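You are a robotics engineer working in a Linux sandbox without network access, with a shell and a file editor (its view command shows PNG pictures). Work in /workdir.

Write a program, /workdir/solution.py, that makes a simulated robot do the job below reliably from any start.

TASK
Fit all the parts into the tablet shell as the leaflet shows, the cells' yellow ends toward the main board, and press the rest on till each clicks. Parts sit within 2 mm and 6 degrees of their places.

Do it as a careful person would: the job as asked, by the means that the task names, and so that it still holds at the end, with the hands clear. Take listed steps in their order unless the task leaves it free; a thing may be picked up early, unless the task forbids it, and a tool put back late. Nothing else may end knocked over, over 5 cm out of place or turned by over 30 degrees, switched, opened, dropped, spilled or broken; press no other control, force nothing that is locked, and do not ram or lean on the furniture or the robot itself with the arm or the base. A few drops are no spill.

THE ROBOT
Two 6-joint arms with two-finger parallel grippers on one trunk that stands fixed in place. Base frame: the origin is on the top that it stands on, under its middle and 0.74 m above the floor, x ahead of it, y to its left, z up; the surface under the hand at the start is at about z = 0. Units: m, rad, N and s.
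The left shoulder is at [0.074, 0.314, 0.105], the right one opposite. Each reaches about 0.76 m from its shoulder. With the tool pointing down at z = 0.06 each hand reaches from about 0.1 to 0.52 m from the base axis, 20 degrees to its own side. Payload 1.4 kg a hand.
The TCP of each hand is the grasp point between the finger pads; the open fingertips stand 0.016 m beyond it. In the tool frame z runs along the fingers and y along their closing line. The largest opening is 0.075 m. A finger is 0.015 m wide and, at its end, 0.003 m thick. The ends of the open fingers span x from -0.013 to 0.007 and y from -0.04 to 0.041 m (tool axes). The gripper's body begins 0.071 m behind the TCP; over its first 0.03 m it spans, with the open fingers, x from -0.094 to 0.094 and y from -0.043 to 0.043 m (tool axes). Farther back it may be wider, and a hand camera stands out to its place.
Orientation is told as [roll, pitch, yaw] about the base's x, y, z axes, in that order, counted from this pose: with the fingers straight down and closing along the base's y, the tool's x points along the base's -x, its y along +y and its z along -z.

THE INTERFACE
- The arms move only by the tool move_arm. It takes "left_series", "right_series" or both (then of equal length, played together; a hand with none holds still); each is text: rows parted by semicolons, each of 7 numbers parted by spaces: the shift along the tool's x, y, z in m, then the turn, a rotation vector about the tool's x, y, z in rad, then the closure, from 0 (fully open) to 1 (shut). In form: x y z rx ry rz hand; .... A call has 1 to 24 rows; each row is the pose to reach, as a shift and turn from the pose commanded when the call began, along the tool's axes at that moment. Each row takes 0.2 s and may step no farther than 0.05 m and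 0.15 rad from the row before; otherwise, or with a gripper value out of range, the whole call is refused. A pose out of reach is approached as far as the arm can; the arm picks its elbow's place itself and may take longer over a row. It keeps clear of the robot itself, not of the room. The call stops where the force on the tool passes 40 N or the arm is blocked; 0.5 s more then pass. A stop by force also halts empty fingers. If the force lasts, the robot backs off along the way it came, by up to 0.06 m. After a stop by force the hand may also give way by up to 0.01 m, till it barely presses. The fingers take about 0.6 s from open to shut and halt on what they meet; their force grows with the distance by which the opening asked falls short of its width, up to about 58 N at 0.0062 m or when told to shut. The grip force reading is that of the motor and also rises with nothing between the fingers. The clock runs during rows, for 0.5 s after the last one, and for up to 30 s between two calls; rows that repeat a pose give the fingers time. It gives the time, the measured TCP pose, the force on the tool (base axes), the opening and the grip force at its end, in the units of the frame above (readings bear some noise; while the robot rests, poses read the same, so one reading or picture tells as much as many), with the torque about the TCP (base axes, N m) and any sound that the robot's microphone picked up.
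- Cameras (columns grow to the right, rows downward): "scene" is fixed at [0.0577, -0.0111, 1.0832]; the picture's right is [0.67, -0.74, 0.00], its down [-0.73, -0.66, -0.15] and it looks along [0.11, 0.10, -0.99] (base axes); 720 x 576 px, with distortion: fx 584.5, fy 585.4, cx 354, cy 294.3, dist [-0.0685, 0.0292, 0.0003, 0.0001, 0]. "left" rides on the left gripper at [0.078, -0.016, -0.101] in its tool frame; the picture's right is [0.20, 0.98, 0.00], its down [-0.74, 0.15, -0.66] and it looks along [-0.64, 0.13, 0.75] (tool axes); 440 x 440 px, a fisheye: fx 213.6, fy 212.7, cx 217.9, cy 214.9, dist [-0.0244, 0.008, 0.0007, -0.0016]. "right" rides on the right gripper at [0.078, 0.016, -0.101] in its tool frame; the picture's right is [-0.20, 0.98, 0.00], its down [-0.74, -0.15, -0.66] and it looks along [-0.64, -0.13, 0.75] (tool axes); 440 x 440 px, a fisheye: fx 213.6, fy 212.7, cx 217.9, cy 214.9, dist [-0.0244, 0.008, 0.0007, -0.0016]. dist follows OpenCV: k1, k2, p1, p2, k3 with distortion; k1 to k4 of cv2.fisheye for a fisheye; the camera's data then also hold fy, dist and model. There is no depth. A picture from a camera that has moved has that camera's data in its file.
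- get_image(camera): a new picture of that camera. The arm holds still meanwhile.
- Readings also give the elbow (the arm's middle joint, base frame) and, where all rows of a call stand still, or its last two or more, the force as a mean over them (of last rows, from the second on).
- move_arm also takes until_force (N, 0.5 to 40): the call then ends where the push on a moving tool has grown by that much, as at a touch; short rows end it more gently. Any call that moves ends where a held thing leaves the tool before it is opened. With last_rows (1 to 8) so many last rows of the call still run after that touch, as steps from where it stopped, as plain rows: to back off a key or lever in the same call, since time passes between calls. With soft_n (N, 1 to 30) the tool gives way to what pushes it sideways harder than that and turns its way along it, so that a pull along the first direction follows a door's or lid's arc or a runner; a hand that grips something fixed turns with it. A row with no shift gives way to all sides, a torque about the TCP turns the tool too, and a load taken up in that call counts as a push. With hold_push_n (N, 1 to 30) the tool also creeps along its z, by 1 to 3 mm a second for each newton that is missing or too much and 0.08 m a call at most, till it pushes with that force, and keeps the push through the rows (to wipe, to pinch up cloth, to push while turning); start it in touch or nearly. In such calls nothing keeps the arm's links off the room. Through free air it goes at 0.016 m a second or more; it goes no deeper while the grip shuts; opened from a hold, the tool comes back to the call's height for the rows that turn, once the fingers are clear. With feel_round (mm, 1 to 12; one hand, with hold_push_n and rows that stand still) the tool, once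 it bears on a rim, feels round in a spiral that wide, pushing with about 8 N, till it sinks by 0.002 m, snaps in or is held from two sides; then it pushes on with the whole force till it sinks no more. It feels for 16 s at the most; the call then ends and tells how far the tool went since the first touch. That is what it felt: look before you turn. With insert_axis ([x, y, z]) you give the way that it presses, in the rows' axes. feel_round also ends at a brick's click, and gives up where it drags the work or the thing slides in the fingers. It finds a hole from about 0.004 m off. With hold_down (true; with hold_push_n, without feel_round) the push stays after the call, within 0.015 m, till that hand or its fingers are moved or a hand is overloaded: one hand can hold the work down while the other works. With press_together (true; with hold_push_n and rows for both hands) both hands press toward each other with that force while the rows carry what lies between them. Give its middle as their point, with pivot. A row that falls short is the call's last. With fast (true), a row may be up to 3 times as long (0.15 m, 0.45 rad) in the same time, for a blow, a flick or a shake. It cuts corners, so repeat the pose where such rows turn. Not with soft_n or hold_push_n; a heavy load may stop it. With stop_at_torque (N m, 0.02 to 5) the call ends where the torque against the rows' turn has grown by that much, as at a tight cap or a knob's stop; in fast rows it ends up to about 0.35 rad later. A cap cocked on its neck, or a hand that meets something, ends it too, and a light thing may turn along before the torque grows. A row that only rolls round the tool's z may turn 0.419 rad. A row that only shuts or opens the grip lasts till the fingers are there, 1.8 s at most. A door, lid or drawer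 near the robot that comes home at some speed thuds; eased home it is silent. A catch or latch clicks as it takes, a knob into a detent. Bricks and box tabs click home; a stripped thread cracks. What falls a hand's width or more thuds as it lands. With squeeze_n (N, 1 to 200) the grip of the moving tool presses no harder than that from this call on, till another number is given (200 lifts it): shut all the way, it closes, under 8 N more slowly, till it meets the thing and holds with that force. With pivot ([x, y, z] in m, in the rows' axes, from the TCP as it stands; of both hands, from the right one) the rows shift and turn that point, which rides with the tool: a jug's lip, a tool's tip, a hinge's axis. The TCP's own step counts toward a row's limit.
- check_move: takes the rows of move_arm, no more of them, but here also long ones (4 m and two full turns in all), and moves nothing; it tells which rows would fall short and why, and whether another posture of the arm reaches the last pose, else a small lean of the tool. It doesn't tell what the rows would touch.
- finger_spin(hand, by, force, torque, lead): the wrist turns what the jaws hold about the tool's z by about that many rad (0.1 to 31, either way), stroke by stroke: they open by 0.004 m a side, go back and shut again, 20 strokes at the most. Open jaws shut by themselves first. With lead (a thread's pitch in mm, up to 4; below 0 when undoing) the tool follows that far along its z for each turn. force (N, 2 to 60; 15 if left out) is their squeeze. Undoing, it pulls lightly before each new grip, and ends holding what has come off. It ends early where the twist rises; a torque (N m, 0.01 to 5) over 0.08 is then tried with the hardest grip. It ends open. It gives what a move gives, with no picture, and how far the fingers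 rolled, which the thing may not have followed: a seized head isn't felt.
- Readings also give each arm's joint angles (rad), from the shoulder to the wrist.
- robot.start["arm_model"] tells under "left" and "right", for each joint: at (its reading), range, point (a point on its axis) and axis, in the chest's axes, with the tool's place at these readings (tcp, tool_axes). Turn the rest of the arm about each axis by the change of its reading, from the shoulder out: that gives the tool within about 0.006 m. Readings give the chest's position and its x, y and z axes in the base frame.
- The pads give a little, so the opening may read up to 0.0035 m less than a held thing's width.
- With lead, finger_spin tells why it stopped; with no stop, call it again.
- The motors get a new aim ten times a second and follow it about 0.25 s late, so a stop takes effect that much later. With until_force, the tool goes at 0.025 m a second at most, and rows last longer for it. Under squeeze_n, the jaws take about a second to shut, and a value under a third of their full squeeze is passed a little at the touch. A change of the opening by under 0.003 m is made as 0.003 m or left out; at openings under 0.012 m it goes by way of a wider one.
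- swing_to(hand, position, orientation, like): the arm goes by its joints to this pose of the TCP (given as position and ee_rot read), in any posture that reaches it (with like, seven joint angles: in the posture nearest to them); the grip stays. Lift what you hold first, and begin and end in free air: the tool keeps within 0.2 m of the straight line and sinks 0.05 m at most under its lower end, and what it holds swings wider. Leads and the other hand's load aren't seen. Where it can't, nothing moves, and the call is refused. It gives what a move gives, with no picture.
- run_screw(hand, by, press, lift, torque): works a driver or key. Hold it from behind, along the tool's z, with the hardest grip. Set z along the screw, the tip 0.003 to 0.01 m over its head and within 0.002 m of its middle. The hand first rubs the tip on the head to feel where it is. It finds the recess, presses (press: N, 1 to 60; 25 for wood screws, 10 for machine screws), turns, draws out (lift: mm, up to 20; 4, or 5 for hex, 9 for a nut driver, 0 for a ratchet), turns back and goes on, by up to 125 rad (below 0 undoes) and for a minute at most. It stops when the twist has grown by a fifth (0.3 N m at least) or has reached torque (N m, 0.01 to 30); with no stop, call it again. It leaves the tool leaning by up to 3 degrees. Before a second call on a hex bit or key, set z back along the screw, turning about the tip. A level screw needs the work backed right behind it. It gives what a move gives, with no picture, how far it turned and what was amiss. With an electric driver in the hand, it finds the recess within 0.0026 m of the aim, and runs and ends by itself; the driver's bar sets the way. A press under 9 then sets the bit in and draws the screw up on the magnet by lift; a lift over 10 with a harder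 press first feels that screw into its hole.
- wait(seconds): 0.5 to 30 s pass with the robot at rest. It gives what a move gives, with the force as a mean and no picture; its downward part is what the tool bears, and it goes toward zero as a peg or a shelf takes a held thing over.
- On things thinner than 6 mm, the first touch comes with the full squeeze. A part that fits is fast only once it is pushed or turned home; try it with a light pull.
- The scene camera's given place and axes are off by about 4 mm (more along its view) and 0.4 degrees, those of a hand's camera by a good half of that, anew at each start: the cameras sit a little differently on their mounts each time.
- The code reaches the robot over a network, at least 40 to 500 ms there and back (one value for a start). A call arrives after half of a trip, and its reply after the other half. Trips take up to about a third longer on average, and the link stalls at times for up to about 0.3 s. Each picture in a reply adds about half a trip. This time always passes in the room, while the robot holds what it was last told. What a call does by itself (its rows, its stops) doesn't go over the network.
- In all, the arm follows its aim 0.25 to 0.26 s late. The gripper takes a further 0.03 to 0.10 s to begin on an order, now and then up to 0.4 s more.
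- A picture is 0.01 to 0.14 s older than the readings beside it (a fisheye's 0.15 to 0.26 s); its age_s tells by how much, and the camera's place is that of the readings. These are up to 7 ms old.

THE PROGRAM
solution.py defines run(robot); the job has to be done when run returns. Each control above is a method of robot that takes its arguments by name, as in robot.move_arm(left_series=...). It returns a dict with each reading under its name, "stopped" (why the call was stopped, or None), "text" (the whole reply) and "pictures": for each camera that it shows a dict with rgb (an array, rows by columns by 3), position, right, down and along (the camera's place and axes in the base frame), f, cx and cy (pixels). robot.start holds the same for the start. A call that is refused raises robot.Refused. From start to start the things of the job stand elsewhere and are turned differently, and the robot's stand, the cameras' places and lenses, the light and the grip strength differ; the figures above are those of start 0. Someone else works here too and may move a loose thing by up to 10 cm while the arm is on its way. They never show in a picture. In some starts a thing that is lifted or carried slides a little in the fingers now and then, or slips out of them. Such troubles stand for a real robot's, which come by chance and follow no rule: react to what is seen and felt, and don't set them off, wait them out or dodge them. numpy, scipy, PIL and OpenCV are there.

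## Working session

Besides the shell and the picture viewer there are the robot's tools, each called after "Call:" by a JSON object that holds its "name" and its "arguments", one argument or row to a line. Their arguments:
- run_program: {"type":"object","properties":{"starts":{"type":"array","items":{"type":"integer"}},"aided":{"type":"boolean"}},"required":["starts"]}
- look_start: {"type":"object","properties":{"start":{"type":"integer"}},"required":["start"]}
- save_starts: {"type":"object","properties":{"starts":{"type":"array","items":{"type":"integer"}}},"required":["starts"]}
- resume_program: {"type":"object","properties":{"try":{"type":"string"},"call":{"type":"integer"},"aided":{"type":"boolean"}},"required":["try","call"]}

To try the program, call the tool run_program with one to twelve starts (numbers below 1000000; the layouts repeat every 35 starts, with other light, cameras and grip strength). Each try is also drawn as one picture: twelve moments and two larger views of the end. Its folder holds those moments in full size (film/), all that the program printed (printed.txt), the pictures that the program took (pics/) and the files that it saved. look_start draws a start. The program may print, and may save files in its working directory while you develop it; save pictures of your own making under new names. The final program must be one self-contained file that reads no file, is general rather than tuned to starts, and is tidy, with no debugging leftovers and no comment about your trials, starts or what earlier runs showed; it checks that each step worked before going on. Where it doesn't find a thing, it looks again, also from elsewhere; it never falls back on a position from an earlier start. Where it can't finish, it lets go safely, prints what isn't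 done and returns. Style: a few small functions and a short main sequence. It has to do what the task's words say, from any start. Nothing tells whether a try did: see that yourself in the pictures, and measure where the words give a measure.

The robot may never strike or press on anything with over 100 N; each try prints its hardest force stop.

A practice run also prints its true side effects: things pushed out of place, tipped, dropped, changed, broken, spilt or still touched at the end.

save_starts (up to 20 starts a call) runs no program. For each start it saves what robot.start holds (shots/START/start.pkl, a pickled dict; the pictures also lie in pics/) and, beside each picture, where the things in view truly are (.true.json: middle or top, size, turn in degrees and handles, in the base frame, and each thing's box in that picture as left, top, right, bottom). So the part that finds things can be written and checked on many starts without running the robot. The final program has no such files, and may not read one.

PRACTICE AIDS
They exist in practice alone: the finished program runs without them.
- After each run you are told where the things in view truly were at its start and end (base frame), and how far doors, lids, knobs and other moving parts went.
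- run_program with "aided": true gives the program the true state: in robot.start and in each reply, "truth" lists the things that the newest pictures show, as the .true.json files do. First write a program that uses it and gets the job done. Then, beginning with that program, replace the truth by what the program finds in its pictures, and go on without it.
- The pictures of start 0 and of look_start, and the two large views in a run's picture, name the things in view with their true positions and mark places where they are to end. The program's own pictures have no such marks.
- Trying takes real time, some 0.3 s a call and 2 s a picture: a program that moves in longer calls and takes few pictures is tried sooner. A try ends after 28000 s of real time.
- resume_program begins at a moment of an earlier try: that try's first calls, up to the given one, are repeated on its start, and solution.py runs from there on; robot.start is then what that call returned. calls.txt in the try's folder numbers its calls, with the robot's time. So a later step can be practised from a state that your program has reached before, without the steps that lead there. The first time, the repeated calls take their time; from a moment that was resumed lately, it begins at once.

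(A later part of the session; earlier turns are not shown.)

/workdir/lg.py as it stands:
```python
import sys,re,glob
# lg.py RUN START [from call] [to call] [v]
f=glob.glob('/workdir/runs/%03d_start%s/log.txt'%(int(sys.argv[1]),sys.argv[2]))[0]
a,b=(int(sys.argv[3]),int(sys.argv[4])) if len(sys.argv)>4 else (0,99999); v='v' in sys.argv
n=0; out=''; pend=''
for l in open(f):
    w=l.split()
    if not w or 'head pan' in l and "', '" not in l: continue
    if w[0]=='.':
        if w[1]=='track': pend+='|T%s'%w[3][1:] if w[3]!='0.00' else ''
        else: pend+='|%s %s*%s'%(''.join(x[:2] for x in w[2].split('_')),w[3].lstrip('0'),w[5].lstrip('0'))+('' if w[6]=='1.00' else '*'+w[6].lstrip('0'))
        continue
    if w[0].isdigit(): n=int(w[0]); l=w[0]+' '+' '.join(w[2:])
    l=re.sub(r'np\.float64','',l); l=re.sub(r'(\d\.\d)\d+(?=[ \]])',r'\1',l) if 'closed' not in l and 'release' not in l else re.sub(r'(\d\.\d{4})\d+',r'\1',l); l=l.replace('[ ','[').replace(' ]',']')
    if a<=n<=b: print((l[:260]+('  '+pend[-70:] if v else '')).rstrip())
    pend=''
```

```bash
cd /workdir && cat src/p5_arm.py; sed -n '/^HANDLES/,$p' src/p2_shapes.py | head -70
```

```text
# ---------------------------------------------------------------- arms

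DOWN = np.diag([-1., 1, -1, 1])
TIP = flat(0, 0, .017)
OPEN = .075
JOINTS = [0, 1, 3, 4, 5, 6]
SLOP = np.array([2.5, 2.5, 2.5, 12, 12, 12])
CRUISE = .06
SQUEEZE = 18
MARGIN = .07
UPRIGHT = np.array([0, -.15, 1.1, .7, np.pi / 2, 0])
STRETCH = np.array([0, -.5, 1, -.5, 0, 0])
LEEWAY = (.006, 0, 0), (0, .006, 0), (-.006, 0, 0), (0, -.006, 0), (0, 0, .025)


def camera_pose(picture):
    axes = np.transpose([picture['right'], picture['down'], picture['along']])
    return frame(picture['position'], Rotation.from_matrix(axes).as_matrix())


class Linkage(Body):
    """The tool where the joint readings put it once their unknown offsets are added."""

    def __init__(self, world, model, chest):
        super().__init__(world, None, np.eye(4), [60] * 6)
        axes, points = unit(np.array(model['axis'])[JOINTS]), np.array(model['point'])[JOINTS] + chest
        self.rest, self.limits = np.array(model['at'])[JOINTS], np.array(model['range'])[JOINTS].T
        self.limits[0, 2] = max(self.limits[0, 2], .25)
        self.tcp = frame(np.add(model['tcp'], chest), Rotation.from_matrix(np.transpose(model['tool_axes'])).as_matrix()) @ TIP
        self.screws = np.zeros((6, 4, 4))
        self.screws[:, :3, :3] = np.cross(np.eye(3), axes[:, None])
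        self.screws[:, :3, 3] = np.cross(points, axes)
        self.base, self.sense = points[0], np.sign(axes[0, 2])
        self.wrist = inv(self.tcp) @ [*points[4], 1]
        self.angles, self.offsets = self.rest, np.zeros(6)

    def nudge(self, step):
        self.offsets = self.offsets + step
        self.local, self.basis = self.forward(self.angles + self.offsets)

    def forward(self, angles):
        """Tool poses and Jacobians (tool axes) for any number of postures."""
        turn = (angles - self.rest)[..., None, None]
        links = np.eye(4) + np.sin(turn) * self.screws + (1 - np.cos(turn)) * (self.screws @ self.screws)
        pose, columns = np.broadcast_to(self.tcp, links.shape[:-3] + (4, 4)), []
        for k in reversed(range(6)):
            columns.insert(0, (inv(pose) @ self.screws[k] @ pose)[..., [0, 1, 2, 2, 0, 1], [3, 3, 3, 1, 2, 0]])
            pose = links[..., k, :, :] @ pose
        return pose, np.stack(columns, -1)

    def wrists(self, angles):
        """Where the outermost motor of the wrist is."""
        return self.forward(np.where(np.arange(6) == 5, self.rest, angles + self.offsets))[0] @ self.wrist

    def inverse(self, goals, angles=None):
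        """Joint readings that bring the fingertips to any number of poses, and what they miss them by.

        Where a joint meets its limit, the orientation gives way and not the position."""
        if angles is None:
            wrist = (goals @ [-.044, 0, -.187, 1])[..., :3] - self.base
            swing = np.arctan2(wrist[..., 1], wrist[..., 0])
            roll = (swing - np.arctan2(-goals[..., 0, 1], goals[..., 1, 1]) + np.pi) % (2 * np.pi) - np.pi
            angles = np.stack(np.broadcast_arrays(self.sense * swing, .4, 1.6, 1.1, np.pi / 2, self.sense * roll), -1)
        low, high, weight = self.limits[0] + MARGIN, self.limits[1] - MARGIN, np.repeat([1, .03], 3)
        for _ in range(25):
            angles = np.clip(angles, low, high)
            pose, jacobian = self.forward(angles + self.offsets)
            miss, free = twist(inv(pose) @ goals), True
            for _ in range(2):
                back = np.swapaxes(jacobian * weight[:, None] * free, -1, -2)
                normal = back @ np.swapaxes(back, -1, -2) + 1e-6 * np.eye(6)
                step = np.linalg.solve(normal, back @ (miss * weight)[..., None])[..., 0]
                free = np.where(step > 0, angles < high, angles > low)[..., None, :]
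            if abs(step).max() < 1e-5:
                break
            angles = angles + step / np.maximum(1, abs(step).max(-1, keepdims=True) / .4)
        return np.clip(angles, low, high), miss


class Arm:
    def __init__(self, robot, world, side, sounds):
        self.robot, self.world, self.side, self.sounds = robot, world, side, sounds
        start = robot.start
        self.links = Linkage(world, start['arm_model'][side], np.array(start['chest position']))
        self.tool = Body(world, self.links, np.eye(4), SLOP)
        self.fingers = [Body(world, self.tool, np.eye(4), [0] * 6, finger_shape(s)) for s in (-1, 1)]
        self.barred, self.parked, self.leant = [], False, False
        self.read(start)
        self.aim, self.opening = self.links.angles, self.width
        self.lag = np.array([[-3, -12, -5, -3, -4, -4.5], [3, 10, 6, 3, 4, 4.5]]) * MM
        self.camera = Camera(world, self.tool, inv(self.reading) @ camera_pose(start['pictures'][side]), [2.5] * 3 + [5] * 3)

    def read(self, reply):
        """Take over a reply's readings; the farther the arm went, the less is known of its play."""
        links, value = self.links, lambda name: np.array(reply[f'{self.side}_{name}'])
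        self.reading = frame(value('position'), Rotation.from_euler('xyz', value('ee_rot')).as_matrix()) @ DOWN @ TIP
        before, angles = links.angles, value('joint angles')[JOINTS]
        pose, jacobian = links.forward(angles)
        links.angles = angles + np.linalg.lstsq(jacobian, twist(inv(pose) @ self.reading), .01)[0] / 2
        links.nudge(0)
        keep, cov = min(.95, np.exp(-norm(links.angles - before))), self.world.cov
        cov[self.tool.slot] *= keep
        cov[:, self.tool.slot] *= keep
        self.tool.local = untwist(keep * twist(self.tool.local))
        self.tool.loosen(np.sqrt(1 - keep ** 2) * SLOP)
        self.width, self.force = float(value('grip_width')), value('contact_force')
        for finger, side in zip(self.fingers, (-1, 1)):
            finger.put(self.tool, flat(y=side * self.width / 2), [0, .2, 0, 0, 0, 0])
        for line in re.findall('heard: (.*)', reply['text']):
            self.sounds += re.findall('snap|pop', line)

    def posture(self, goals):
        """Joint readings at which the tool truly has these poses."""
        return self.links.inverse(goals @ inv(self.tool.local))[0]

    def series(self, steps):
        closure = np.clip(1 - self.opening / OPEN, 0, 1)
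        return {self.side + '_series': ';'.join(' '.join(f'{value:.6f}' for value in (*step, closure)) for step in steps)}

    def steps(self, postures):
        """The rows that lead from the present aim through these postures."""
        steps = twist(TIP @ inv(self.links.forward(self.aim)[0]) @ self.links.forward(np.array(postures))[0] @ inv(TIP))
        for before, turn in zip(steps[:, 3:], steps[1:, 3:]):
            if norm(turn - before) > np.pi:
                turn -= 2 * np.pi * unit(turn)
        return steps

    def send(self, steps, **options):
        """Play rows, each a shift and turn of the TCP; false if the call was stopped or fell short."""
        try:
            reply = self.robot.move_arm(**self.series(steps), **options)
        except self.robot.Refused:
            note('   ! refused [refused')  # dev
            return False
        self.read(reply)
        self.leant = bool(re.search('leant on|on something outside', reply['text']))
        return not (reply['stopped'] or self.leant or 'out of reach' in reply['text'])

    def play(self, postures):
        for k in range(0, len(postures), 24):
            steps, self.aim = self.steps(postures[k:k + 24]), postures[k:k + 24][-1]
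            if not self.send(steps):
                self.sync()
                return False
        return True

    def path(self, start, end, rows):
        """Postures from start to end, eased at both ends, within the size of a row."""
        while True:
            share = np.linspace(0, 1, rows + 1)[:, None]
            postures = start + (end - start) * (share - .5 * np.sin(2 * np.pi * share) / (2 * np.pi))
            poses = self.links.forward(postures)[0] @ inv(TIP)
            steps = twist(inv(poses[:-1]) @ poses[1:])
            sizes = np.c_[norm(steps[:, :3], axis=1) / .048, norm(steps[:, 3:], axis=1) / .145, abs(np.diff(postures, axis=0)) / .16]
            excess = sizes.max()
            if excess <= 1:
                return list(postures[1:])
            rows = max(rows + 1, int(rows * excess))

    def drive(self, targets, rows=1):
        """Move through these postures; the last aim lies beyond its own by what friction holds back."""
        travel = targets[-1] - ([self.links.angles] + targets)[-2]
        way, joints = np.sign(travel) * (abs(travel) > .001), np.arange(6)
        side = (way > 0).astype(int)
        lead = np.where(way == 0, self.lag.mean(0), self.lag[side, joints])
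        postures, start = [self.aim], self.links.angles
        for target in targets[:-1] + [targets[-1] + lead]:
            postures += self.path(postures[-1], target, rows)
        done, slip = self.play(postures[1:]), 0
        if done and self.links.angles[2] < .9:
            # Nearly straight, the elbow takes its own place: the aim is then where it went.
            slip = STRETCH * np.clip(self.links.angles[2] - targets[-1][2], -.15, .15)
            self.aim = self.aim + slip
        if done and abs(self.links.angles - self.aim).max() > .035:
            note('   late', self.links.angles - self.aim)  # dev
            done = self.play([self.aim] * 3) and abs(self.links.angles - self.aim).max() < .035
            if not done:
                self.sync()
        if self.leant:
            self.barred.append(targets[-1])
            self.play(self.path(self.aim, start, 2))
        if done and self.tool.pose()[2, 3] > .002:
            left = targets[-1] + slip - self.links.angles
            gain = np.where(left * way > .8 * abs(travel), .8, .4)
            self.lag[side, joints] += gain * np.clip(left, -.006, .006) * (way != 0)
            self.lag = np.clip(self.lag, -.025, .025)
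        return done

    def go(self, goal, rows=2):
        return self.drive([self.posture(goal)], rows)

    def route(self, goal):
        """Postures that rise, cross the table without swinging wide, and come down to a pose."""
        start, base = self.tool.pose(), self.links.base[:2]
        if norm(twist(inv(start) @ goal) / [.03, .03, .1, .5, .5, .5]) < 1:
            return [self.posture(goal)]
        ends = np.array([raised(pose, max(0, CRUISE - pose[2, 3])) for pose in (start, goal)])
        first, last = self.posture(ends)
        share = np.linspace(0, 1, 2 + int(abs(last - first)[[0, 1]].max() / .35))[:, None]
        postures = first + (last - first) * share
        poses = self.links.forward(postures + self.links.offsets)[0]
        chord = poses[0, :3, 3] + (poses[-1, :3, 3] - poses[0, :3, 3]) * share
        out = poses[:, :2, 3] - base
        radius = np.minimum(norm(out, axis=1), np.maximum(.2, norm(chord[:, :2] - base, axis=1)))
        radius[1:-1] = np.maximum(radius[1:-1], .17)
        poses[:, :3, 3] = np.c_[base + unit(out) * radius[:, None], chord[:, 2]]
        return [*self.links.inverse(poses, postures)[0]] + [self.posture(goal)] * int(goal[2, 3] < CRUISE)

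    def travel(self, goal):
        return self.drive(self.route(goal))

    def admits(self, goal):
        """Ask the robot whether it would bring the tool to a pose and a little around it; what it won't is avoided from then on."""
        postures = [self.aim] + self.route(goal)
        postures = np.concatenate([np.linspace(a, b, 2 + int(abs(b - a).max() / .5))[1:] for a, b in zip(postures, postures[1:])])[-19:]
        around = self.posture(np.array([flat(*shift) @ goal for shift in LEEWAY]))
        text = self.robot.check_move(**self.series(self.steps([*postures, *around])))['text']
        if any(int(row) >= len(postures) for row in re.findall(r'(\d+) \(row', text)):
            self.barred.append(postures[-1])
            return False
        return True

    def grip(self, opening, squeeze=SQUEEZE):
        self.opening = opening
        return self.send(np.zeros((2, 6)), squeeze_n=squeeze)

    def push(self, force, by=(0, 0, 0)):
        """Press straight down with the fingertips, and shift them meanwhile."""
        axes = self.tool.pose()[:3, :3]
        return self.send(np.outer(np.arange(1, 9) / 8, [*by @ axes, 0, 0, 0]), hold_push_n=force, insert_axis=(-axes[2]).tolist())

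    def shift(self, by, shares):
        """Move the aim by these shares of a shift, wherever it lies."""
        return self.send(np.outer(shares, [*by @ self.tool.pose()[:3, :3], 0, 0, 0]))

    def ease(self):
        """Take the pressure off and come clear, away from the arm's base if the way up is blocked."""
        height, aside = self.reading[2, 3], np.zeros(2)
        for _ in range(8):
            if not self.shift((*aside, .015), (1, 2, 3)):
                aside += .002 * unit(self.reading[:2, 3] - self.links.base[:2])
            if self.reading[2, 3] > height + .012:
                break
        self.sync()

    def rise(self, height, rows=2):
        if not self.go(raised(self.tool.pose(), height), rows):
            self.ease()

    def sync(self):
        """Command an absolute pose, so that the commanded pose is known again."""
        self.aim = self.links.angles
        pose = self.links.forward(self.aim)[0] @ inv(TIP) @ DOWN
        with contextlib.suppress(self.robot.Refused):
            self.read(self.robot.swing_to(hand=self.side, position=pose[:3, 3].tolist(),
                                          orientation=Rotation.from_matrix(pose[:3, :3]).as_euler('xyz').tolist()))

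    def park(self, parked):
        """Stand the arm upright, out of the other's way, or bring it down again."""
        folded = flat(*self.links.base[:2], .14) @ flat(.2) @ DOWN
        if parked and not self.parked:
            self.parked = self.travel(folded)
            if self.parked:
                self.drive([UPRIGHT])
        elif self.parked and not parked:
            self.parked = False
            self.drive([self.posture(folded)])

    def rest(self):
        self.read(self.robot.wait(seconds=.5))

    def view(self):
        time.sleep(.2)
        return View(self.robot.get_image(camera=self.side)['pictures'][self.side], self.camera)
HANDLES = {
    'main board': [(x, -11.6, quarter, width, 3.8, 1.4) for x in (0, -40, 40) for quarter, width in enumerate((5.5, 11.8))]
                  + [(x, 0, 0, 32, 1.3, -9) for x in (0, -21, 21)],
    'charging board': [(0, 0, 0, 16, 1.5, -9), (0, 4, 1, 11.8, 5, 1.9), (-9, 0, 0, 16, 1.5, -9), (9, 0, 0, 16, 1.5, -9)],
    'cell': [handle for s in (0, -12, 12) for handle in ((s, 0, 0, 66, 4.8, -9), (0, s, 1, 55, 4.8, -9))],
    'motor': [(0, 0, quarter, 12, 4, 0) for quarter in (0, 1)],
    'large camera': [(0, 0, quarter, 15, 5, 0) for quarter in (0, 1)],
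    'small camera': [(0, 0, quarter, 11, 4.5, 0) for quarter in (0, 1)],
    'speaker': [(0, 0, 0, 34, 5.5, -9), (0, 0, 1, 20, 5.5, -9)],
    'long can': [(0, 0, 0, 16, 1.7, -9), (0, 0, 1, 30, 1.7, -9)],
    'short can': [(0, 0, 0, 16, 1.7, -9), (0, 0, 1, 22, 1.7, -9)],
    'long ribbon': [(0, y, 1, 10, .7, -9) for y in (0, -22, 22)] + [(0, 50 * s, 1, 12, 2, -9) for s in BOTH],
    'short ribbon': [(0, 0, 1, 10, .7, -9), (0, 0, 0, 30, 2, -9), (0, -11, 1, 12, 2, -9), (0, 11, 1, 12, 2, -9)],
    'spreader': [(x, 0, 0, 18, 1, -9) for x in (0, -16, 16)],
}
PRESS = {'main board': [(0, 0), (-44, 4), (44, 4)], 'charging board': [(-9, 0), (9, 0)],
         'long ribbon': [(0, 0), (0, 20), (0, -20)], 'short ribbon': [(0, 0), (0, 4)], 'spreader': [(0, 0), (-16, 0), (16, 0)]}


def extent(name):
    return np.concatenate([solid.corners for solid in SHAPES[name]]).max(0)[:2] / MM


def guides(name, x, y):
    """The mark on the shell's floor under a part, and the angles at its corners."""
    half = extent(name).round(1)
    (a, b), (along, across), top = half + .35, np.minimum(7, .6 * half), 21.1 if name == 'main board' else 20
    solids = [box(x, y, *(2 * half - 2), 18, 18.05, PATCH)]
    for s, t in itertools.product(BOTH, BOTH):
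        solids += [box(x + s * (a + .75 - along / 2), y + t * (b + .75), along + 1.5, 1.5, 18, top, BLACK, BLACK, edges='t'),
                   box(x + s * (a + .75), y + t * (b - across / 2), 1.5, across, 18, top, BLACK, BLACK, edges='t')]
    return solids


def shell_shape():
    solids = [box(0, 0, 275, 139, 0, 10, DARK, edges='t'), box(0, 0, 244, 164, 16, 18, ALU, radius=10, edges='')]
    for s in BOTH:
        solids += [box(120.75 * s, 0, 2.5, 144, 16, 21.6, ALU, edges='t'), box(0, 80.75 * s, 224, 2.5, 16, 21.6, ALU, edges='t')]
        solids += [box(128 * s, 45 * t, 12, 30, 10, 20, ORANGE, edges='t') for t in BOTH]
    solids += [box(x, 48, 8, 28, 18, 19.3, ALU) for x in (-44, 0, 44)]
    return solids + [solid for name in SEATS for x, y, z in SEATS[name] if z < 20 for solid in guides(name, x, y)]


def tray_shape(stands):
    return [box(0, 0, 170, 236, 0, 5.21, WHITE, radius=6.36, edges='t'),
            *[box(x, y, *(2 * extent(name).round(1) - 6), 5.21, 12, WHITE) for name, x, y, _ in stands]]


def finger_shape(side):
    cuts = [(-5.3, 5.35, .3, 2.75, -.8), (-16.7, 5.45, .2, 5.05, -13.9), (-30.1, 5.7, 1.1, 7.5, -28.2), (-42.4, 5.9, 4.2, 28.5, -78.8)]
    rings = [np.c_[outline(x1 - x0, y1 - y0) + ((x0 + x1) / 2, side * (y0 + y1) / 2), [z] * 4] for x0, x1, y0, y1, z in cuts]
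    shape = [Solid(low, high, RUBBER, RUBBER, edges) for high, low, edges in zip(rings, rings[1:], ('tv', 'v', 'v'))]
    for solid in shape:
        solid.face[:] = 0
    shape[-1].edges[:, 0] = shape[-1].edges.mean(1)
    return shape


SHAPES.update({name: tray_shape(stands) for name, stands in STANDS.items()}, shell=shell_shape())
```

```bash
cd /workdir && python3 ls.py 032; cat src/p4_vision.py | sed -n '1,400p'
```

```text
286 | 114:ce R8 !lean !reach !reach | 126:ce R8 f | 132:ce R8 !chk !chk f | 183:ce R8 !chk f | 253:ce R7 !chk !chk !chk !chk END353
294 | 15:mabo R2 !chk R3 !chk R3 cdpP+ | 363:sp R2 cdpppppP+ | 412:loca R2 cdspP+ | 506:lori R1 | 518:lori R3 f | 539:lori R10 R14 R23 c | 564:lori R24 c | 581:lori R24 f | 595:lori R6 c !left | 615:lori R9 cdpppppppp | 677:lori R3 cdpppp | 715:lori R3 cdppppspppp | 780:lori R3 cdpppppppp | 842:lori R6 cdpppppppp | 895:lori R3 cdpppppppppppp | 961:lori R3 cdpppppppppppp | 1027:lori R3 cdpppppppp | 1081:lori R3 cdpppppppp END1135
299 | 127:ce R5~ cd | 635:shri R1~ cdspP+ | 700:sp R4~ c~ !reachdP+ END778
300 | 15:mabo R8 R9 R7 | 49:mabo R7 | 83:mabo R7 | 117:mabo R8 | 149:mabo R9 | 181:mabo R9 | 207:mabo R10~ | 226:mabo R10~~ | 261:mabo R10 | 293:mabo R11 c !reachdpP+ | 420:ce R2 R2 cd+ | 541:smca R1 cdsP+ | 594:sp R1 cdsspppP+ | 889:shri R1 cdssssss | 1022:shri R1 c !popdpppppppP+ | 1076:shri R1 cdsP+ | 1129:sp R2 cdP+ END1170
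302 | 15:mabo L2 cdppppspppppP+ | 448:sp L2 cdppppppP+ | 509:loca R5 cds !reachpP+ | 729:sp R4 cdpP+ END775
303 |  !lean f | 527:shca L2~ | 663:shri L6 cdsss f | 783:sp L4 cdP+ END827


# ---------------------------------------------------------------- fitting shapes to a picture

TAPS = np.arange(-4., 5)
SPOTS = (np.arange(-19, 19) + .5) / 3
BLUR = np.exp(-.5 * ((TAPS[:, None] - SPOTS) / .9) ** 2).astype(np.float32)
BLUR /= BLUR.sum(1, keepdims=True)
RIDGE = (BLUR[:, 1:] + BLUR[:, :-1]) / 2
BEND = np.diff(BLUR)
CROSS = np.array([(-1, 0, 0), (0, -1, 0), (0, 0, 0), (0, 1, 0), (1, 0, 0)])
STAGES = [(6, .5, (2.5, 2, 1.5, 1.2, 1, .7, .7)), (3, .25, (1, .7, .7, .5, .5)), (2, .25, (.5, .4, .4, .4))]
TRUST, SOFT, CAP, GLARE = .3, 2., 100, 205
ANY = (120, 0, 0, 70)
RANDOM = np.random.default_rng(0)


def directions(image):
    """Per pixel, the doubled angle of the edge there as a vector, at most 1 long."""
    soft = cv2.GaussianBlur(image, (0, 0), .7)
    gx, gy = cv2.Sobel(soft, -1, 1, 0) / 8, cv2.Sobel(soft, -1, 0, 1) / 8
    weight = 1 / ((gx * gx + gy * gy).sum(2) + 25)
    return np.dstack([(gx * gx - gy * gy).sum(2) * weight, 2 * (gx * gy).sum(2) * weight])


class View:
    """A picture in brightness and two colour differences, with its lens."""

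    def __init__(self, picture, camera):
        self.picture, self.camera, self.focal, self.known = picture, camera, picture['f'], None
        rgb = picture['rgb'].astype(np.float32)
        self.free = np.zeros(rgb.shape[:2], np.uint8)
        self.free[2:-2, 2:-2] = 1
        if picture['model'] == 'fisheye':
            v, u = np.indices(self.free.shape)
            gripper = (v > 290) & (abs(u - picture['cx']) < 135)
            self.free[gripper | (np.hypot(u - picture['cx'], v - picture['cy']) > 219)] = 0
        if camera.gain is None:
            light = rgb[self.free > 0]
            low, high = np.percentile(light.min(1), (60, 90))
            camera.gain = np.median(light[(low <= light.min(1)) & (light.min(1) <= high)], 0) / 182
        self.ycc = (rgb / camera.gain @ YCC.T).astype(np.float32)
        self.lines = directions(self.ycc * np.float32([1, 1.5, 1.5])) * self.free[..., None]

    def project(self, points):
        lens, (x, y, z) = self.picture, np.moveaxis(points, -1, 0)
        d = lens['dist']
        if lens['model'] == 'fisheye':
            r = np.hypot(x, y) + 1e-12
            angle = np.minimum(np.arctan2(r, z), 1.7)
            q = angle * angle
            k = angle * (1 + q * (d[0] + q * (d[1] + q * (d[2] + q * d[3])))) / r
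            u, v = x * k, y * k
        else:
            x, y = x / np.maximum(z, MM), y / np.maximum(z, MM)
            q = np.minimum(x * x + y * y, 1.2)
            k = 1 + q * (d[0] + q * (d[1] + q * d[4]))
            u = x * k + 2 * d[2] * x * y + d[3] * (q + 2 * x * x)
            v = y * k + 2 * d[3] * x * y + d[2] * (q + 2 * y * y)
        return np.stack([lens['f'] * u + lens['cx'], lens['fy'] * v + lens['cy']], -1).astype(np.float32)

    def sample(self, image, points, how=cv2.INTER_LINEAR):
        return cv2.remap(image, self.project(points), None, how)


class Sketch:
    """Solids as a camera sees them."""

    def __init__(self, view, bodies):
        self.view, self.bodies = view, bodies
        back = inv(view.camera.pose())
        self.poses = [back @ body.pose() for body in bodies]
        self.solids = [(b, solid) for b, body in enumerate(bodies) for solid in body.solids]
        self.paints = np.concatenate([[ANY]] + [solid.paint for _, solid in self.solids]).astype(np.float32)
        self.solid_of = np.concatenate([[-1]] + [[k] * len(s.paint) for k, (_, s) in enumerate(self.solids)])
        self.body_of = np.array([b for b, _ in self.solids] + [-1])[self.solid_of]
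        self.cones = []
        for b, solid in self.solids:
            corners = unit(apply(self.poses[b], solid.corners))
            axis = unit(corners.sum(0))
            self.cones.append((axis, np.arccos(min(1, (corners @ axis).min()))))

    def cast(self, rays, slack):
        """Face and depth that each ray meets; rays come in bundles slack px wide."""
        middle, rays, first = unit(rays[:, rays.shape[1] // 2]), rays.astype(np.float32), 1
        depth, face = np.full(rays.shape[:2], np.inf, np.float32), np.zeros(rays.shape[:2], int)
        for (b, solid), (axis, cone) in zip(self.solids, self.cones):
            near = np.flatnonzero(middle @ axis > np.cos(min(3, cone + slack / self.view.focal)))
            normals = solid.normals @ self.poses[b][:3, :3].T
            offsets = (solid.offsets + normals @ self.poses[b][:3, 3]).astype(np.float32)[:, None, None]
            front = offsets[:, 0, 0] < 0
            if len(near) and front.any():
                along = np.tensordot(normals.astype(np.float32), rays[near], (1, 2))
                enter = offsets[front] / np.minimum(along[front], -1e-9)
                leave = (offsets[~front] / np.maximum(along[~front], 1e-9)).min(0)
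                hit = enter.max(0)
                i, j = np.nonzero((hit < leave) & (hit < depth[near]))
                depth[near[i], j] = hit[i, j]
                face[near[i], j] = first + solid.face[front][enter[:, i, j].argmax(0)]
            first += len(solid.paint)
        return face, depth

    def trace(self, wanted):
        """Spread points over the wanted bodies' visible edges; false if there are none."""
        view = self.view
        lines = [apply(self.poses[b], s.edges[:None if self.bodies[b] in wanted else 0]) for b, s in self.solids]
        solid = np.repeat(np.arange(len(lines)), [len(line) for line in lines])
        lines = np.concatenate(lines)
        span = norm(unit(lines[:, 0]) - unit(lines[:, 1]), axis=1) * view.focal
        count = np.where(span < 1.5, 0, np.maximum(1, np.round(span / np.clip(span / 8, 3, 8)))).astype(int)
        i = np.repeat(np.arange(len(lines)), count)
        share = (np.arange(len(i)) - np.repeat(np.cumsum(count) - count, count) + .5) / count[i]
        run = lines[i, 1] - lines[i, 0]
        self.points = lines[i, 0] + run * share[:, None]
        self.across, self.length, solid = unit(np.cross(self.points, run)), span[i] / count[i], solid[i]
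        if len(solid):
            keep = view.sample(view.free, self.rays(TAPS[[0, -1]]), cv2.INTER_NEAREST).all(1)
            self.points, self.across, self.length, solid = (a[keep] for a in (self.points, self.across, self.length, solid))
        if len(solid):
            face, depth = self.cast(self.rays(np.array([-.1, .1])), 2)
            own = (self.solid_of[face] == solid[:, None]) & (abs(depth.T - norm(self.points, axis=1)).T < 2 * MM)
            keep = (face[:, 0] != face[:, 1]) & own.any(1)
            self.points, self.across, self.length, solid = (a[keep] for a in (self.points, self.across, self.length, solid))
        self.owner = np.array([b for b, _ in self.solids])[solid]
        self.used, self.which = np.unique(self.owner, return_inverse=True)
        return len(solid) > 0

    def rays(self, pixels):
        return unit(self.points)[:, None] + self.across[:, None] * pixels[:, None] / self.view.focal

    def motions(self, world):
        """How the state moves each traced body, in the camera's axes."""
        return np.concatenate([adjoint(self.poses[b]) @ world.jacobian(self.bodies[b], self.view.camera)
                               for b in self.used])

    def slopes(self, way):
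        """How those motions move each point the given way in the picture (px)."""
        rows = np.zeros((len(way), len(self.used), 6))
        scale = self.view.focal / norm(self.points, axis=1)[:, None]
        rows[np.arange(len(way)), self.which] = np.c_[way, np.cross(self.points, way)] * scale
        return rows.reshape(len(way), -1)

    def expect(self):
        """Mean colours across each edge point, and the weights of brightness and of hue."""
        face, depth = self.cast(self.rays(SPOTS), 8)
        paint = self.paints[face]
        mean = BLUR @ paint[..., :3]
        faces = BLUR @ ((face[:, :, None] == face[:, None]) * paint[..., 3:] ** 2) @ BLUR.T
        self.contrast = mean.var(1).sum(-1) + np.trace(faces, 0, 1, 2) / len(TAPS) - faces.mean((1, 2))
        front = self.body_of[np.where(depth[:, 1:] < depth[:, :-1], face[:, 1:], face[:, :-1])]
        jump = (face[:, 1:] != face[:, :-1]) * (abs(np.diff(paint[..., 0])) + paint[:, 1:, 3] + paint[:, :-1, 3])
        faces += (RIDGE * (jump * np.where(front != self.owner[:, None], 2, .1))[:, None] ** 2) @ RIDGE.T
        faces += (BEND * (SOFT * jump[:, None]) ** 2) @ BEND.T
        shade, grain = np.exp(-.5 * ((TAPS[:, None] - TAPS) / 4) ** 2), 6 * np.eye(len(TAPS))
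        level, hue = mean[..., :1], mean[..., 1:]
        bright = faces + .04 * level @ level.transpose(0, 2, 1) + .01 * level.mean(1)[:, None] ** 2 * shade + grain
        tint = .1 * faces + .05 * hue @ hue.transpose(0, 2, 1) + 9 * shade + grain
        return mean, inv(bright).astype(np.float32), inv(tint).astype(np.float32)

    def compare(self, reach, step):
        """Likelihood of each edge point lying at each shift across its edge."""
        view, (mean, bright, tint) = self.view, self.expect()
        rays = self.rays(np.arange(TAPS[0] - reach, TAPS[-1] + reach + 1e-6, step))
        along = np.cross(unit(self.points), self.across)[:, None] / view.focal
        seen = sum(view.sample(view.ycc, rays + side * along, cv2.INTER_CUBIC) for side in (-.8, .8)) / 2
        self.shifts = np.arange(-reach, reach + 1e-6, step)
        seen = seen[:, np.arange(len(self.shifts))[:, None] + np.round((TAPS - TAPS[0]) / step).astype(int)]
        miss = seen - mean[:, None]
        cost = sum(((miss[..., c] @ w) * miss[..., c]).sum(-1) for c, w in enumerate((bright, tint, tint)))
        contrast = np.minimum(seen.var(2).sum(-1), np.minimum(self.contrast / 4, CAP)[:, None])
        self.like = ((contrast + 20) / (cost + 12)) ** 6
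        self.like /= self.like.max(1, keepdims=True)
        self.colours = seen[:, len(self.shifts) // 2].mean(1), mean.mean(1)

    def pull(self, shift, sigma):
        """Slope and curvature of each point's blurred log-likelihood, outliers discounted."""
        miss = (self.shifts - shift[:, None]) / sigma
        mass = self.like * np.exp(-.5 * miss * miss)
        total = mass.sum(1) + 1e-9
        inlier = total / (total + .2 * sigma / (self.shifts[1] - self.shifts[0]) * self.like.mean(1))
        mean = (mass * miss).sum(1) / total
        self.good = inlier * np.clip(1 - (mass * miss * miss).sum(1) / total + mean * mean, .1, 1)
        return inlier * mean / sigma, self.good / sigma ** 2

    def support(self, *bodies):
        """Share of the bodies' edge points that lie on a matching edge, and their number."""
        own = np.isin(self.owner, [b for b, body in enumerate(self.bodies) if body in bodies])
        return (self.good[own] > .3).sum() / (own.sum() + 1), own.sum()

    def under(self, body):
        """For each edge point, whether a body would hide it and the pixel on either side."""
        return Sketch(self.view, [body]).cast(self.rays(np.array([-1., 0, 1])), 3)[0] > 0

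    def bareness(self, body):
        """Share of the edges under a body that show as if it weren't there."""
        hidden = self.under(body).all(1)
        return (self.good[hidden] > .3).sum() / (hidden.sum() + 2)

    def novelty(self, body, known):
        """How little of a body's match another sketch, which lacks it, explains as well."""
        shared = known.length @ (known.under(body).any(1) & (known.good > .3)) / (self.length @ (self.good > .3) + 1)
        return max(0, 1 - shared) * np.clip((.95 - known.bareness(body)) / .3, 0, 1)

    def likeness(self, body):
        """How much of the body's visible surface, and of its worst large patch, has its colours; and how much is visible."""
        view, b = self.view, self.bodies.index(body)
        corners, ticks = np.concatenate([solid.corners for solid in body.solids]), np.linspace(.05, .95, 20)
        grid = corners.min(0) + np.ptp(corners, axis=0) * [(x, y, .8) for x in ticks for y in ticks]
        rays = unit(apply(self.poses[b], grid))[:, None] + CROSS / view.focal
        face = self.cast(rays, 3)[0]
        middle, inside = face[:, 2], view.sample(view.free, rays, cv2.INTER_NEAREST).all(1)
        shown = (self.body_of[face] == b).all(1) & inside
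        if shown.sum() < 20:
            return 0, 0
        seen, face = view.sample(view.ycc, rays)[shown, 2], face[shown]
        paint, blend = self.paints[face].mean(1), self.paints[face].std(1)
        light = np.clip(seen[:, :1] / paint[:, :1], .4, 1.5)
        hue = norm(seen[:, 1:] - light * paint[:, 1:3], axis=1) - norm(blend[:, 1:3], axis=1)
        alike = hue < 10 + .4 * light[:, 0] * norm(paint[:, 1:3], axis=1)
        alike &= abs(seen[:, 0] - paint[:, 0]) < 10 + 1.8 * paint[:, 3] + .3 * paint[:, 0] + blend[:, 0]
        alike |= seen[:, 0] > GLARE
        count = np.bincount(face[:, 2])
        worst = min((np.bincount(face[:, 2], alike) / np.maximum(count, 1))[count >= 16], default=1)
        colour = ((seen * paint[:, :3])[:, 1:].sum(1).mean() + 25) / ((light * paint[:, 1:3] ** 2).sum(1).mean() + 25)
        return alike.mean() * min(1, .2 + 2 * worst) * np.clip(2 * colour, 0, 1), (self.body_of[middle] == b).mean() * inside.mean()


def rough_fit(world, sketch, state, tries=1200):
    """Draw poses from their uncertainty and close in on those whose edges run along the picture's."""
    view, motions, sight = sketch.view, sketch.motions(world), unit(sketch.points)
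    along, pixels = np.cross(sight, sketch.across), view.project(sight)
    value, vector = np.linalg.eigh(motions @ world.cov @ motions.T)
    vector, size = vector[:, value > 1e-10], np.sqrt(value[value > 1e-10])
    steps = [view.project(sight + way / view.focal) - pixels for way in (sketch.across, along)]
    flow = sum(step[:, :, None] * (sketch.slopes(way) @ (vector * size))[:, None]
               for step, way in zip(steps, (sketch.across, along))).reshape(2 * len(sight), -1)
    angle = 2 * np.arctan2(steps[1][:, 1], steps[1][:, 0])
    want = -np.c_[np.cos(angle), np.sin(angle)].astype(np.float32)
    now = vector.T @ motions @ state / size
    mean, cov, best = now, np.eye(len(now)), now[None]
    for _ in range(8):
        spread = np.sqrt((flow @ cov * flow).sum() / len(flow))
        if spread < 1:
            break
        draws = np.r_[best[:1], RANDOM.multivariate_normal(mean, cov, tries, method='eigh')]
        spots = ((draws - now) @ flow.T).reshape(len(draws), -1, 2).astype(np.float32) + pixels
        lines = cv2.GaussianBlur(view.lines, (0, 0), np.clip(spread / 4, 1, 5))
        score = np.einsum('hij,ij->h', cv2.remap(lines, spots, None, cv2.INTER_NEAREST), want)
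        best = draws[np.argsort(-score)[:tries // 50]]
        mean, cov = best.mean(0), .15 * cov + 1.2 * np.atleast_2d(np.cov(best.T))
    return world.cov @ motions.T @ (vector / size) @ best[:5].mean(0)


def fit(world, view, bodies, wanted, rough=1, stages=STAGES):
    """Update the belief so that the wanted bodies' edges match the picture; the other bodies only hide them."""
    state = np.zeros(len(world.cov))
    for stage in [None] * rough + stages:
        sketch = Sketch(view, bodies)
        if not (wanted and sketch.trace(wanted)):
            world.shift(-state)
            return None
        if stage is None:
            new = rough_fit(world, sketch, state)
        else:
            sketch.compare(*stage[:2])
            motions, slopes = sketch.motions(world), sketch.slopes(sketch.across)
            gain, now, shift = world.cov @ motions.T, motions @ state, np.zeros(len(slopes))
            prior = motions @ gain
            for sigma in stage[2]:
                slope, weight = sketch.pull(shift, sigma)
                info = TRUST * (slopes.T * weight) @ slopes
                solve = inv(np.eye(len(prior)) + info @ prior)
                answer = solve @ (TRUST * slopes.T @ (slope + weight * shift) + info @ now)
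                shift = slopes @ (prior @ answer - now)
            new = gain @ answer
        world.shift(new - state)
        state = new
    world.cov -= gain @ solve @ info @ gain.T
    world.cov = (world.cov + world.cov.T) / 2
    sketch.shift = shift
    return sketch
```

```bash
cd /workdir && cat dev/t92.py; ls runs | tail -14; sed -n 1,60p runs/032_start300/printed.txt | cut -c1-150 | head -40; cat exp/main.py exp/common.py | head -80
```

```text
# t92.py RUNS: drops that landed far from the estimate, with in-hand scores
import sys,glob,re,numpy as np
def vec(l): return np.array([float(x) for x in l[l.index('[')+1:l.index(']')].split()])
n=0
for run in sys.argv[1:]:
  for f in sorted(glob.glob('/workdir/runs/%03d_start*/log.txt'%int(run))):
    drop=None
    for l in open(f):
        w=l.split()
        if len(w)<3 or not w[0].isdigit(): continue
        if w[2]=='PART': name=' '.join(w[3:-1]); drop=None; sc=[]
        elif w[2]=='plan': mark=re.search(r'lean (\S+) \((\d+), (\d)',l).groups(); tgt=vec(l[l.rindex('['):])
        elif w[2]=='in': hand=vec(l); sc=[w[-1]]; rel=float(w[-2])
        elif w[2]=='miss' and drop is None: sc.append(w[-1])
        elif w[2]=='drop' and '[' in l: drop=vec(l); c=w[0]; n+=1
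        elif w[2]=='lies' and drop is not None:
            v=vec(l)
            if tgt[2]>0 and (np.linalg.norm(v[:2])>1.3 or abs(v[5])>60 and name!='motor'): print(run,f.split('start')[1][:3],c,name,mark,'hand',hand.round(1).tolist(),'rel %.1f'%(rel*1e3),sc[:4],'lies',v.round(1)[[0,1,2,5]].tolist())
            drop=None
print(n)
029_start293
030_start285
030_start286
030_start287
030_start294
030_start297
030_start298
031_start286
032_start286
032_start294
032_start299
032_start300
032_start302
032_start303
import pickle,traceback,os
np.set_printoptions(precision=2,suppress=True,linewidth=220)
class Logged:
    def __init__(s,robot): s.robot=robot; s.start=robot.start; s.Refused=robot.Refused; s.calls=[]; s.t=0; s.fits=[]; s.out=open('log.txt','w',buffering=1)
    def __getattr__(s,name):
        def call(**k):
            try: r=getattr(s.robot,name)(**k)
            except s.Refused as e: s.calls.append((name,k,str(e))); raise
            s.t=r.get('t',s.t); s.calls.append((name,k,{a:b for a,b in r.items() if a!='pictures'}))
            for p in r.get('pictures',{}).values(): p['call']=len(s.calls)
            x=[l for l in r['text'].split('\n') if l and not l.startswith(('left_','right_','chest','t:','taken')) and 'joints allow' not in l and 'went since' not in l and l!='heard: snap' and not l.startswith(('every row','stops so far','head pan','hardest press'))]
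            if x: note('   !',name,str(x)[:300])
            return r
        return call
def note(*a): print('%4d %4d'%(len(LOG.calls),LOG.t),*a,file=LOG.out)
def record(what,view,sk,name,*a):
    if sk is None: return
    LOG.fits.append((what,{k:v for k,v in view.picture.items() if k!='rgb'},view.camera.gain,view.camera.pose(),name,a,[(getattr(b,'name','finger'),b.slot.start,b.pose(),getattr(b.parent,'name',None if b.parent is None else 'tool'),b.local) for b in sk.bodies]))
    LOG.last=LOG.__dict__.get('last',[]); print('            .',what,str(name).replace(' ','_'),*['%.2f'%x if abs(x)<1.01 else '%.0f'%x for x in a],file=LOG.out)
job=run
def run(robot):
    global LOG; LOG=Logged(robot)
    try: job(LOG)
    except Exception: note(traceback.format_exc())
    finally: note('END cpu',time.process_time()); pickle.dump((LOG.calls,LOG.fits),open('log.pkl','wb'))
import pickle,time,sys
np.set_printoptions(precision=2,suppress=True,linewidth=220)
class Logged:
    def __init__(s,robot): s.robot=robot; s.start=robot.start; s.Refused=robot.Refused; s.log=[]; s.tag=None
    def __getattr__(s,name):
        def call(**k):
            r=getattr(s.robot,name)(**k); s.log.append((name,k,r,s.tag)); return r
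        return call
    def dump(s): pickle.dump((s.start,s.log),open('log.pkl','wb'))
def tool_at(x,y,z,yaw=0,pitch=0): return flat(x,y,z,yaw)@frame(turn=(0,pitch,0))@DOWN
def run(robot):
    robot=Logged(robot)
    try: experiment(robot)
    finally: robot.dump()
```

```bash
cd /workdir && python3 dev/t92.py 029 030 032 | cut -c1-220; for f in runs/03[02]_start*/log.txt; do awk -v f=$f '$3=="PART"{name=$4" "$5} $3=="clasp"{held=1} $3=="drop"{held=0} $3=="shifted"&&held{print substr(f,6,12),$1,name,$0}' $f | sed 's/  */ /g' | cut -c1-130; done | head -70
```

```text
029 274 716 long ribbon ('0.10', '4', '0') hand [0.4, 0.8, 4.3, -76.1, 45.5, -1.4] rel 3.3 ['0.54', '0.56', '0.62', '0.60'] lies [-0.0, 0.1, 1.4, 95.7]
029 285 274 large camera ('0.00', '1', '0') hand [-0.0, -0.3, 1.2, 3.8, 10.8, -2.0] rel 3.8 ['0.43', '0.00', '0.00'] lies [0.5, -1.9, -0.5, 18.2]
029 288 411 speaker ('0.00', '1', '0') hand [0.2, 0.2, -1.5, 13.1, 12.1, 4.0] rel 3.3 ['0.88', '0.73', '0.81', '0.79'] lies [-0.2, -1.3, 0.8, -4.7]
029 290 507 speaker ('0.00', '1', '0') hand [-0.2, 0.4, 1.6, -2.9, -3.6, -5.3] rel 3.3 ['0.74', '0.71', '0.55', '0.69'] lies [-2.0, -0.3, 1.2, 5.0]
029 290 832 short ribbon ('-0.30', '0', '0') hand [0.1, -0.6, -1.6, -4.3, -4.1, 1.7] rel 3.3 ['0.65', '0.67', '0.51', '0.56'] lies [-6.7, 2.3, 0.7, -16.9]
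029 292 707 spreader ('-0.20', '0', '2') hand [-1.2, -0.1, 3.0, -5.5, -7.6, -0.8] rel 9.5 ['0.72', '0.69', '0.66', '0.69'] lies [-1.5, 0.1, 1.8, -2.7]
029 293 552 long ribbon ('0.00', '3', '0') hand [-0.6, -2.2, 4.0, 117.0, -20.8, 28.1] rel 3.3 ['0.27', '0.30', '0.31', '0.28'] lies [-1.0, -5.1, 0.0, 4.0]
030 285 383 speaker ('-0.20', '0', '2') hand [4.4, 0.4, -3.0, 14.0, -21.3, -12.9] rel 3.3 ['0.83', '0.62', '0.63', '0.67'] lies [1.9, 0.3, -0.3, -1.5]
030 294 559 short ribbon ('0.00', '0', '0') hand [-0.1, 0.5, 0.8, 13.1, 0.4, 3.7] rel 5.8 ['0.05', '0.02', '0.02', '0.05'] lies [0.4, 4.4, 2.2, -31.5]
030 294 745 short ribbon ('0.00', '0', '0') hand [0.0, 0.3, 1.8, 26.9, -3.1, -2.1] rel 5.2 ['0.06', '0.04', '0.06', '0.07'] lies [-0.1, 2.0, 2.5, -21.3]
030 297 665 spreader ('0.00', '1', '0') hand [2.8, -0.3, -1.1, 0.0, -35.8, 7.9] rel 3.3 ['0.70', '0.59', '0.56', '0.78'] lies [-1.7, 0.2, 0.5, 1.1]
030 298 604 short ribbon ('0.00', '0', '0') hand [0.1, -0.2, 0.2, 10.2, -0.5, 0.8] rel 3.4 ['0.27', '0.17', '0.20', '0.31'] lies [0.5, 0.6, 2.0, 371.2]
032 294 444 long can ('0.00', '0', '0') hand [0.5, -0.0, 2.1, 3.1, -7.2, 0.3] rel 6.4 ['0.57', '0.00', '0.00', '0.00'] lies [-1.0, -1.8, 1.0, -11.3]
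032 299 669 short ribbon ('0.00', '0', '0') hand [0.0, -0.1, 0.3, 10.2, 1.4, -1.1] rel 3.5 ['0.40', '0.38', '0.39', '0.41'] lies [-1.1, -0.8, 0.9, -5.1]
032 300 561 small camera ('0.00', '1', '0') hand [0.0, 1.1, 0.9, -9.7, 10.5, -0.6] rel 3.5 ['0.62', '0.00', '0.00'] lies [1.3, -0.4, 0.8, 10.6]
032 300 622 speaker ('0.00', '1', '0') hand [0.1, -0.2, 0.0, 22.5, 2.1, 6.1] rel 3.3 ['0.94', '0.80', '0.83', '0.85'] lies [1.0, -1.7, 0.4, 27.3]
032 300 917 short ribbon ('0.00', '3', '0') hand [-1.1, 0.2, 5.0, -81.0, 35.6, 0.2] rel 8.2 ['0.53', '0.49', '0.55', '0.53'] lies [0.6, 3.0, 3.2, -2.0]
032 300 1098 short ribbon ('0.00', '3', '0') hand [-1.0, -2.6, 8.0, -58.1, 8.2, -18.5] rel 11.6 ['0.69', '0.62', '0.50', '0.52'] lies [0.6, 2.5, 2.8, 14.0]
032 302 534 long can ('-0.30', '0', '2') hand [1.2, -0.0, 1.4, -1.6, 0.1, -0.2] rel 6.3 ['0.69', '0.00', '0.00', '0.00'] lies [0.7, -1.4, 0.7, 5.9]
032 303 690 short ribbon ('-0.39', '1', '0') hand [0.6, 0.0, 0.7, -2.2, -15.2, -0.4] rel 5.4 ['0.10', '0.27', '0.32', '0.22'] lies [0.6, 1.6, 1.4, -49.0]
301
030_start285 365 speaker 1 365 389 shifted [ 4.39 0.39 -2.51 18.55 -19.25 -12.03]
030_start285 510 long can 510 531 shifted [ 2.37 -0.16 4.43 13.41 -18.55 -4.44]
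030_start285 673 long ribbon 673 669 shifted [ -0.79 0.51 4.86 -126.79 37.98 -31.87]
030_start285 832 spreader 0 832 829 shifted [ -0.74 -0.82 2.59 4.71 -21.79 -13.24]
032_start299 732 spreader 0 732 1009 shifted [ 0. -0.14 -1.63 24.84 103.96 -12.39]
032_start300 911 short ribbon 911 853 shifted [ -1.05 0.66 5.07 -79.24 34.64 0.03]
032_start300 1092 short ribbon 1092 1050 shifted [ -0.87 0.74 5.71 -71.91 18.72 -19.29]
032_start300 1092 short ribbon 1092 1050 shifted [ -0.86 0.79 5.67 -74.33 13.1 -17.63]
```

```bash
cd /workdir && cat dev/rl.py; python3 lg.py 032 300 889 935 v | cut -c1-170 | head -70
```

```text
from dv import *
import core,glob,json
core.note=print; core.record=lambda *a:0
class Run:
    def __init__(s,run,start):
        s.dir=glob.glob(f'/workdir/runs/{run:03d}_start{start}')[0]; s.calls,s.fits=pickle.load(open(s.dir+'/log.pkl','rb'))
        s.by={}
        for f in s.fits: s.by[f[1].get('call',0)]=f
    def rgb(s,call):
        if not hasattr(s,'files'): s.files=dict(zip([i+1 for i,c in enumerate(s.calls) if c[0]=='get_image'],sorted(glob.glob(s.dir+'/pics/*.png'),key=lambda f:int(f.split('/')[-1].split('_')[0]))[3:]))
        return cv2.imread(s.files[call])[...,::-1].copy()
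    def truth(s,call): return s.calls[call-1][2].get('truth')
    def case(s,call,shapes=None,f=None):
        """world with camera fixed and each body free at its logged pose"""
        what,pic,gain,cam,name,a,bodies=f or s.by[call]; w=World(); C=Camera(w,None,cam,[0]*6); C.gain=gain; B=[]; k=-1
        for n,slot,pose,parent,local in bodies:
            b=Body(w,None,pose,[0]*6,finger_shape(k) if n=='finger' else (shapes or SHAPES)[n]); b.name=b.kind=n; b.was=parent; b.id=slot; B.append(b)
            if n=='finger': k=1
        return w,View({**pic,'rgb':s.rgb(call)},C),B,name
def wire(v,B,wanted,k=4,pad=14,bright=1,draw=True,size=None):
    sk=Sketch(v,B); sk.trace(wanted); sk.compare(2,.25); sk.pull(np.zeros(len(sk.points)),.5)
    uv=v.project(np.concatenate([apply(inv(v.camera.pose())@b.pose(),np.concatenate([s.corners for s in b.solids])) for b in wanted]))
    lo=np.maximum(0,uv.min(0)-pad).astype(int); hi=np.minimum(np.array(v.free.shape[::-1]),uv.max(0)+pad).astype(int)
    if size: k=max(1,int(size/max(hi-lo)))
    return overlay(sk if draw else None,k,(*lo,*hi),v,bright)
889 DONE long ribbon [0.4 0.4 0.0 -0.6 0.0 4.6]  |T.92|lori .83*1.00*.28
889 PART short ribbon 0
889 plan 1.6 right lean 0.0 (3, 0, np.False_) False [-40. 25.4 22.9]
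896 miss [-2.2 1.4 1.1 -5.7 3.1 -5.3] 0.79  |T.79|shri .76*.99|T.79|shri .79*1.00
898 miss [-0.6 0.8 3.1 -2.0 4.4 -2.2] 0.81  |T.81|shri .81*1.00
900 miss [-4.5 0.7 2.0 -7.2 8.7 -3.5] 0.33  |T.53|shri .43*.76
902 miss [-0.4 0.3 3.0 -10.4 3.6 6.8] 0.40  |T.57|shri .54*.75
904 miss [-0.4 0.7 1.8 -4.3 0.1 1.5] 0.42  |T.59|shri .56*.75
906 miss [-0.5 -1.3 -0.5 4.4 -1.1 -1.8] 0.40  |T.59|shri .54*.75
907 closed 0.011 [1.1 0.21 1.69 1.45 -6.35 1.95] plan z -2.5 [-0.3 -1.8 0.4]
908 clasp [-0.0 -0.4 -0.0 -1.7 1. 0.2]  |T.55|shri .45*.78*.90
911 shifted [-1.0 0.6 5.0 -79.2 34.6 0.0]  |T.97|shri .41*.70*.78|shri .53*1.00*.75
911 in hand [-1.11 0.21 4.99 -80.96 35.63 0.24] release 0.0082 0.53  |shri .53*1.00*.75
913 miss [-0.4 0.2 1.4 -5.9 13.5 1.5] 0.49  |T.95|shri .49*1.00*.91|shri .51*1.00*.91|shri .51*1.00*.91
915 miss [0.3 -0.6 -0.3 5.9 23.2 -8.2] 0.55  |T.92|shri .56*.99*.87|shri .56*.99*.87|shri .56*.99*.87
917 miss [-0.2 0.0 -0.0 2.2 -5.7 0.5] 0.53  |T.91|shri .53*1.00*.91|shri .51*1.00*.86|shri .49*1.00*.86
917 drop [-0.3 0.0 8.2 2.2 -5.7 0.5]
920 lies [0.6 2.9 3.1 0.5 2.9 -1.9]  0|shri .71*1.00*.39|shri .68*.17*.00|shri .95*.00*.00|shri .56*.00*.00
921 centre [0.6 2.9 0.] right (1, 2, np.False_) True
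926 miss [-1.1 0.0 0.3 -3.5 2.6 0.4] 0.63  ri .62*.00*.00|shri .45*.00*.00|shri .35*.00*.00|T.95|shri .64*.98*.94
928 miss [0.6 1.1 0.8 -2.6 -1.2 1.1] 0.44  |T.93|shri .44*1.00*.92
930 miss [0.6 0.6 0.6 -0.0 -1.2 5.0] 0.51  |T.93|shri .51*1.00*.93
932 miss [-0.7 -0.1 0.0 0.4 3.3 -6.1] 0.63  |T.94|shri .63*1.00*.94
935 squeezed 33.3 1.6 [-0.5 2.8 2.1 -2.4 -2.1 5.6]
```

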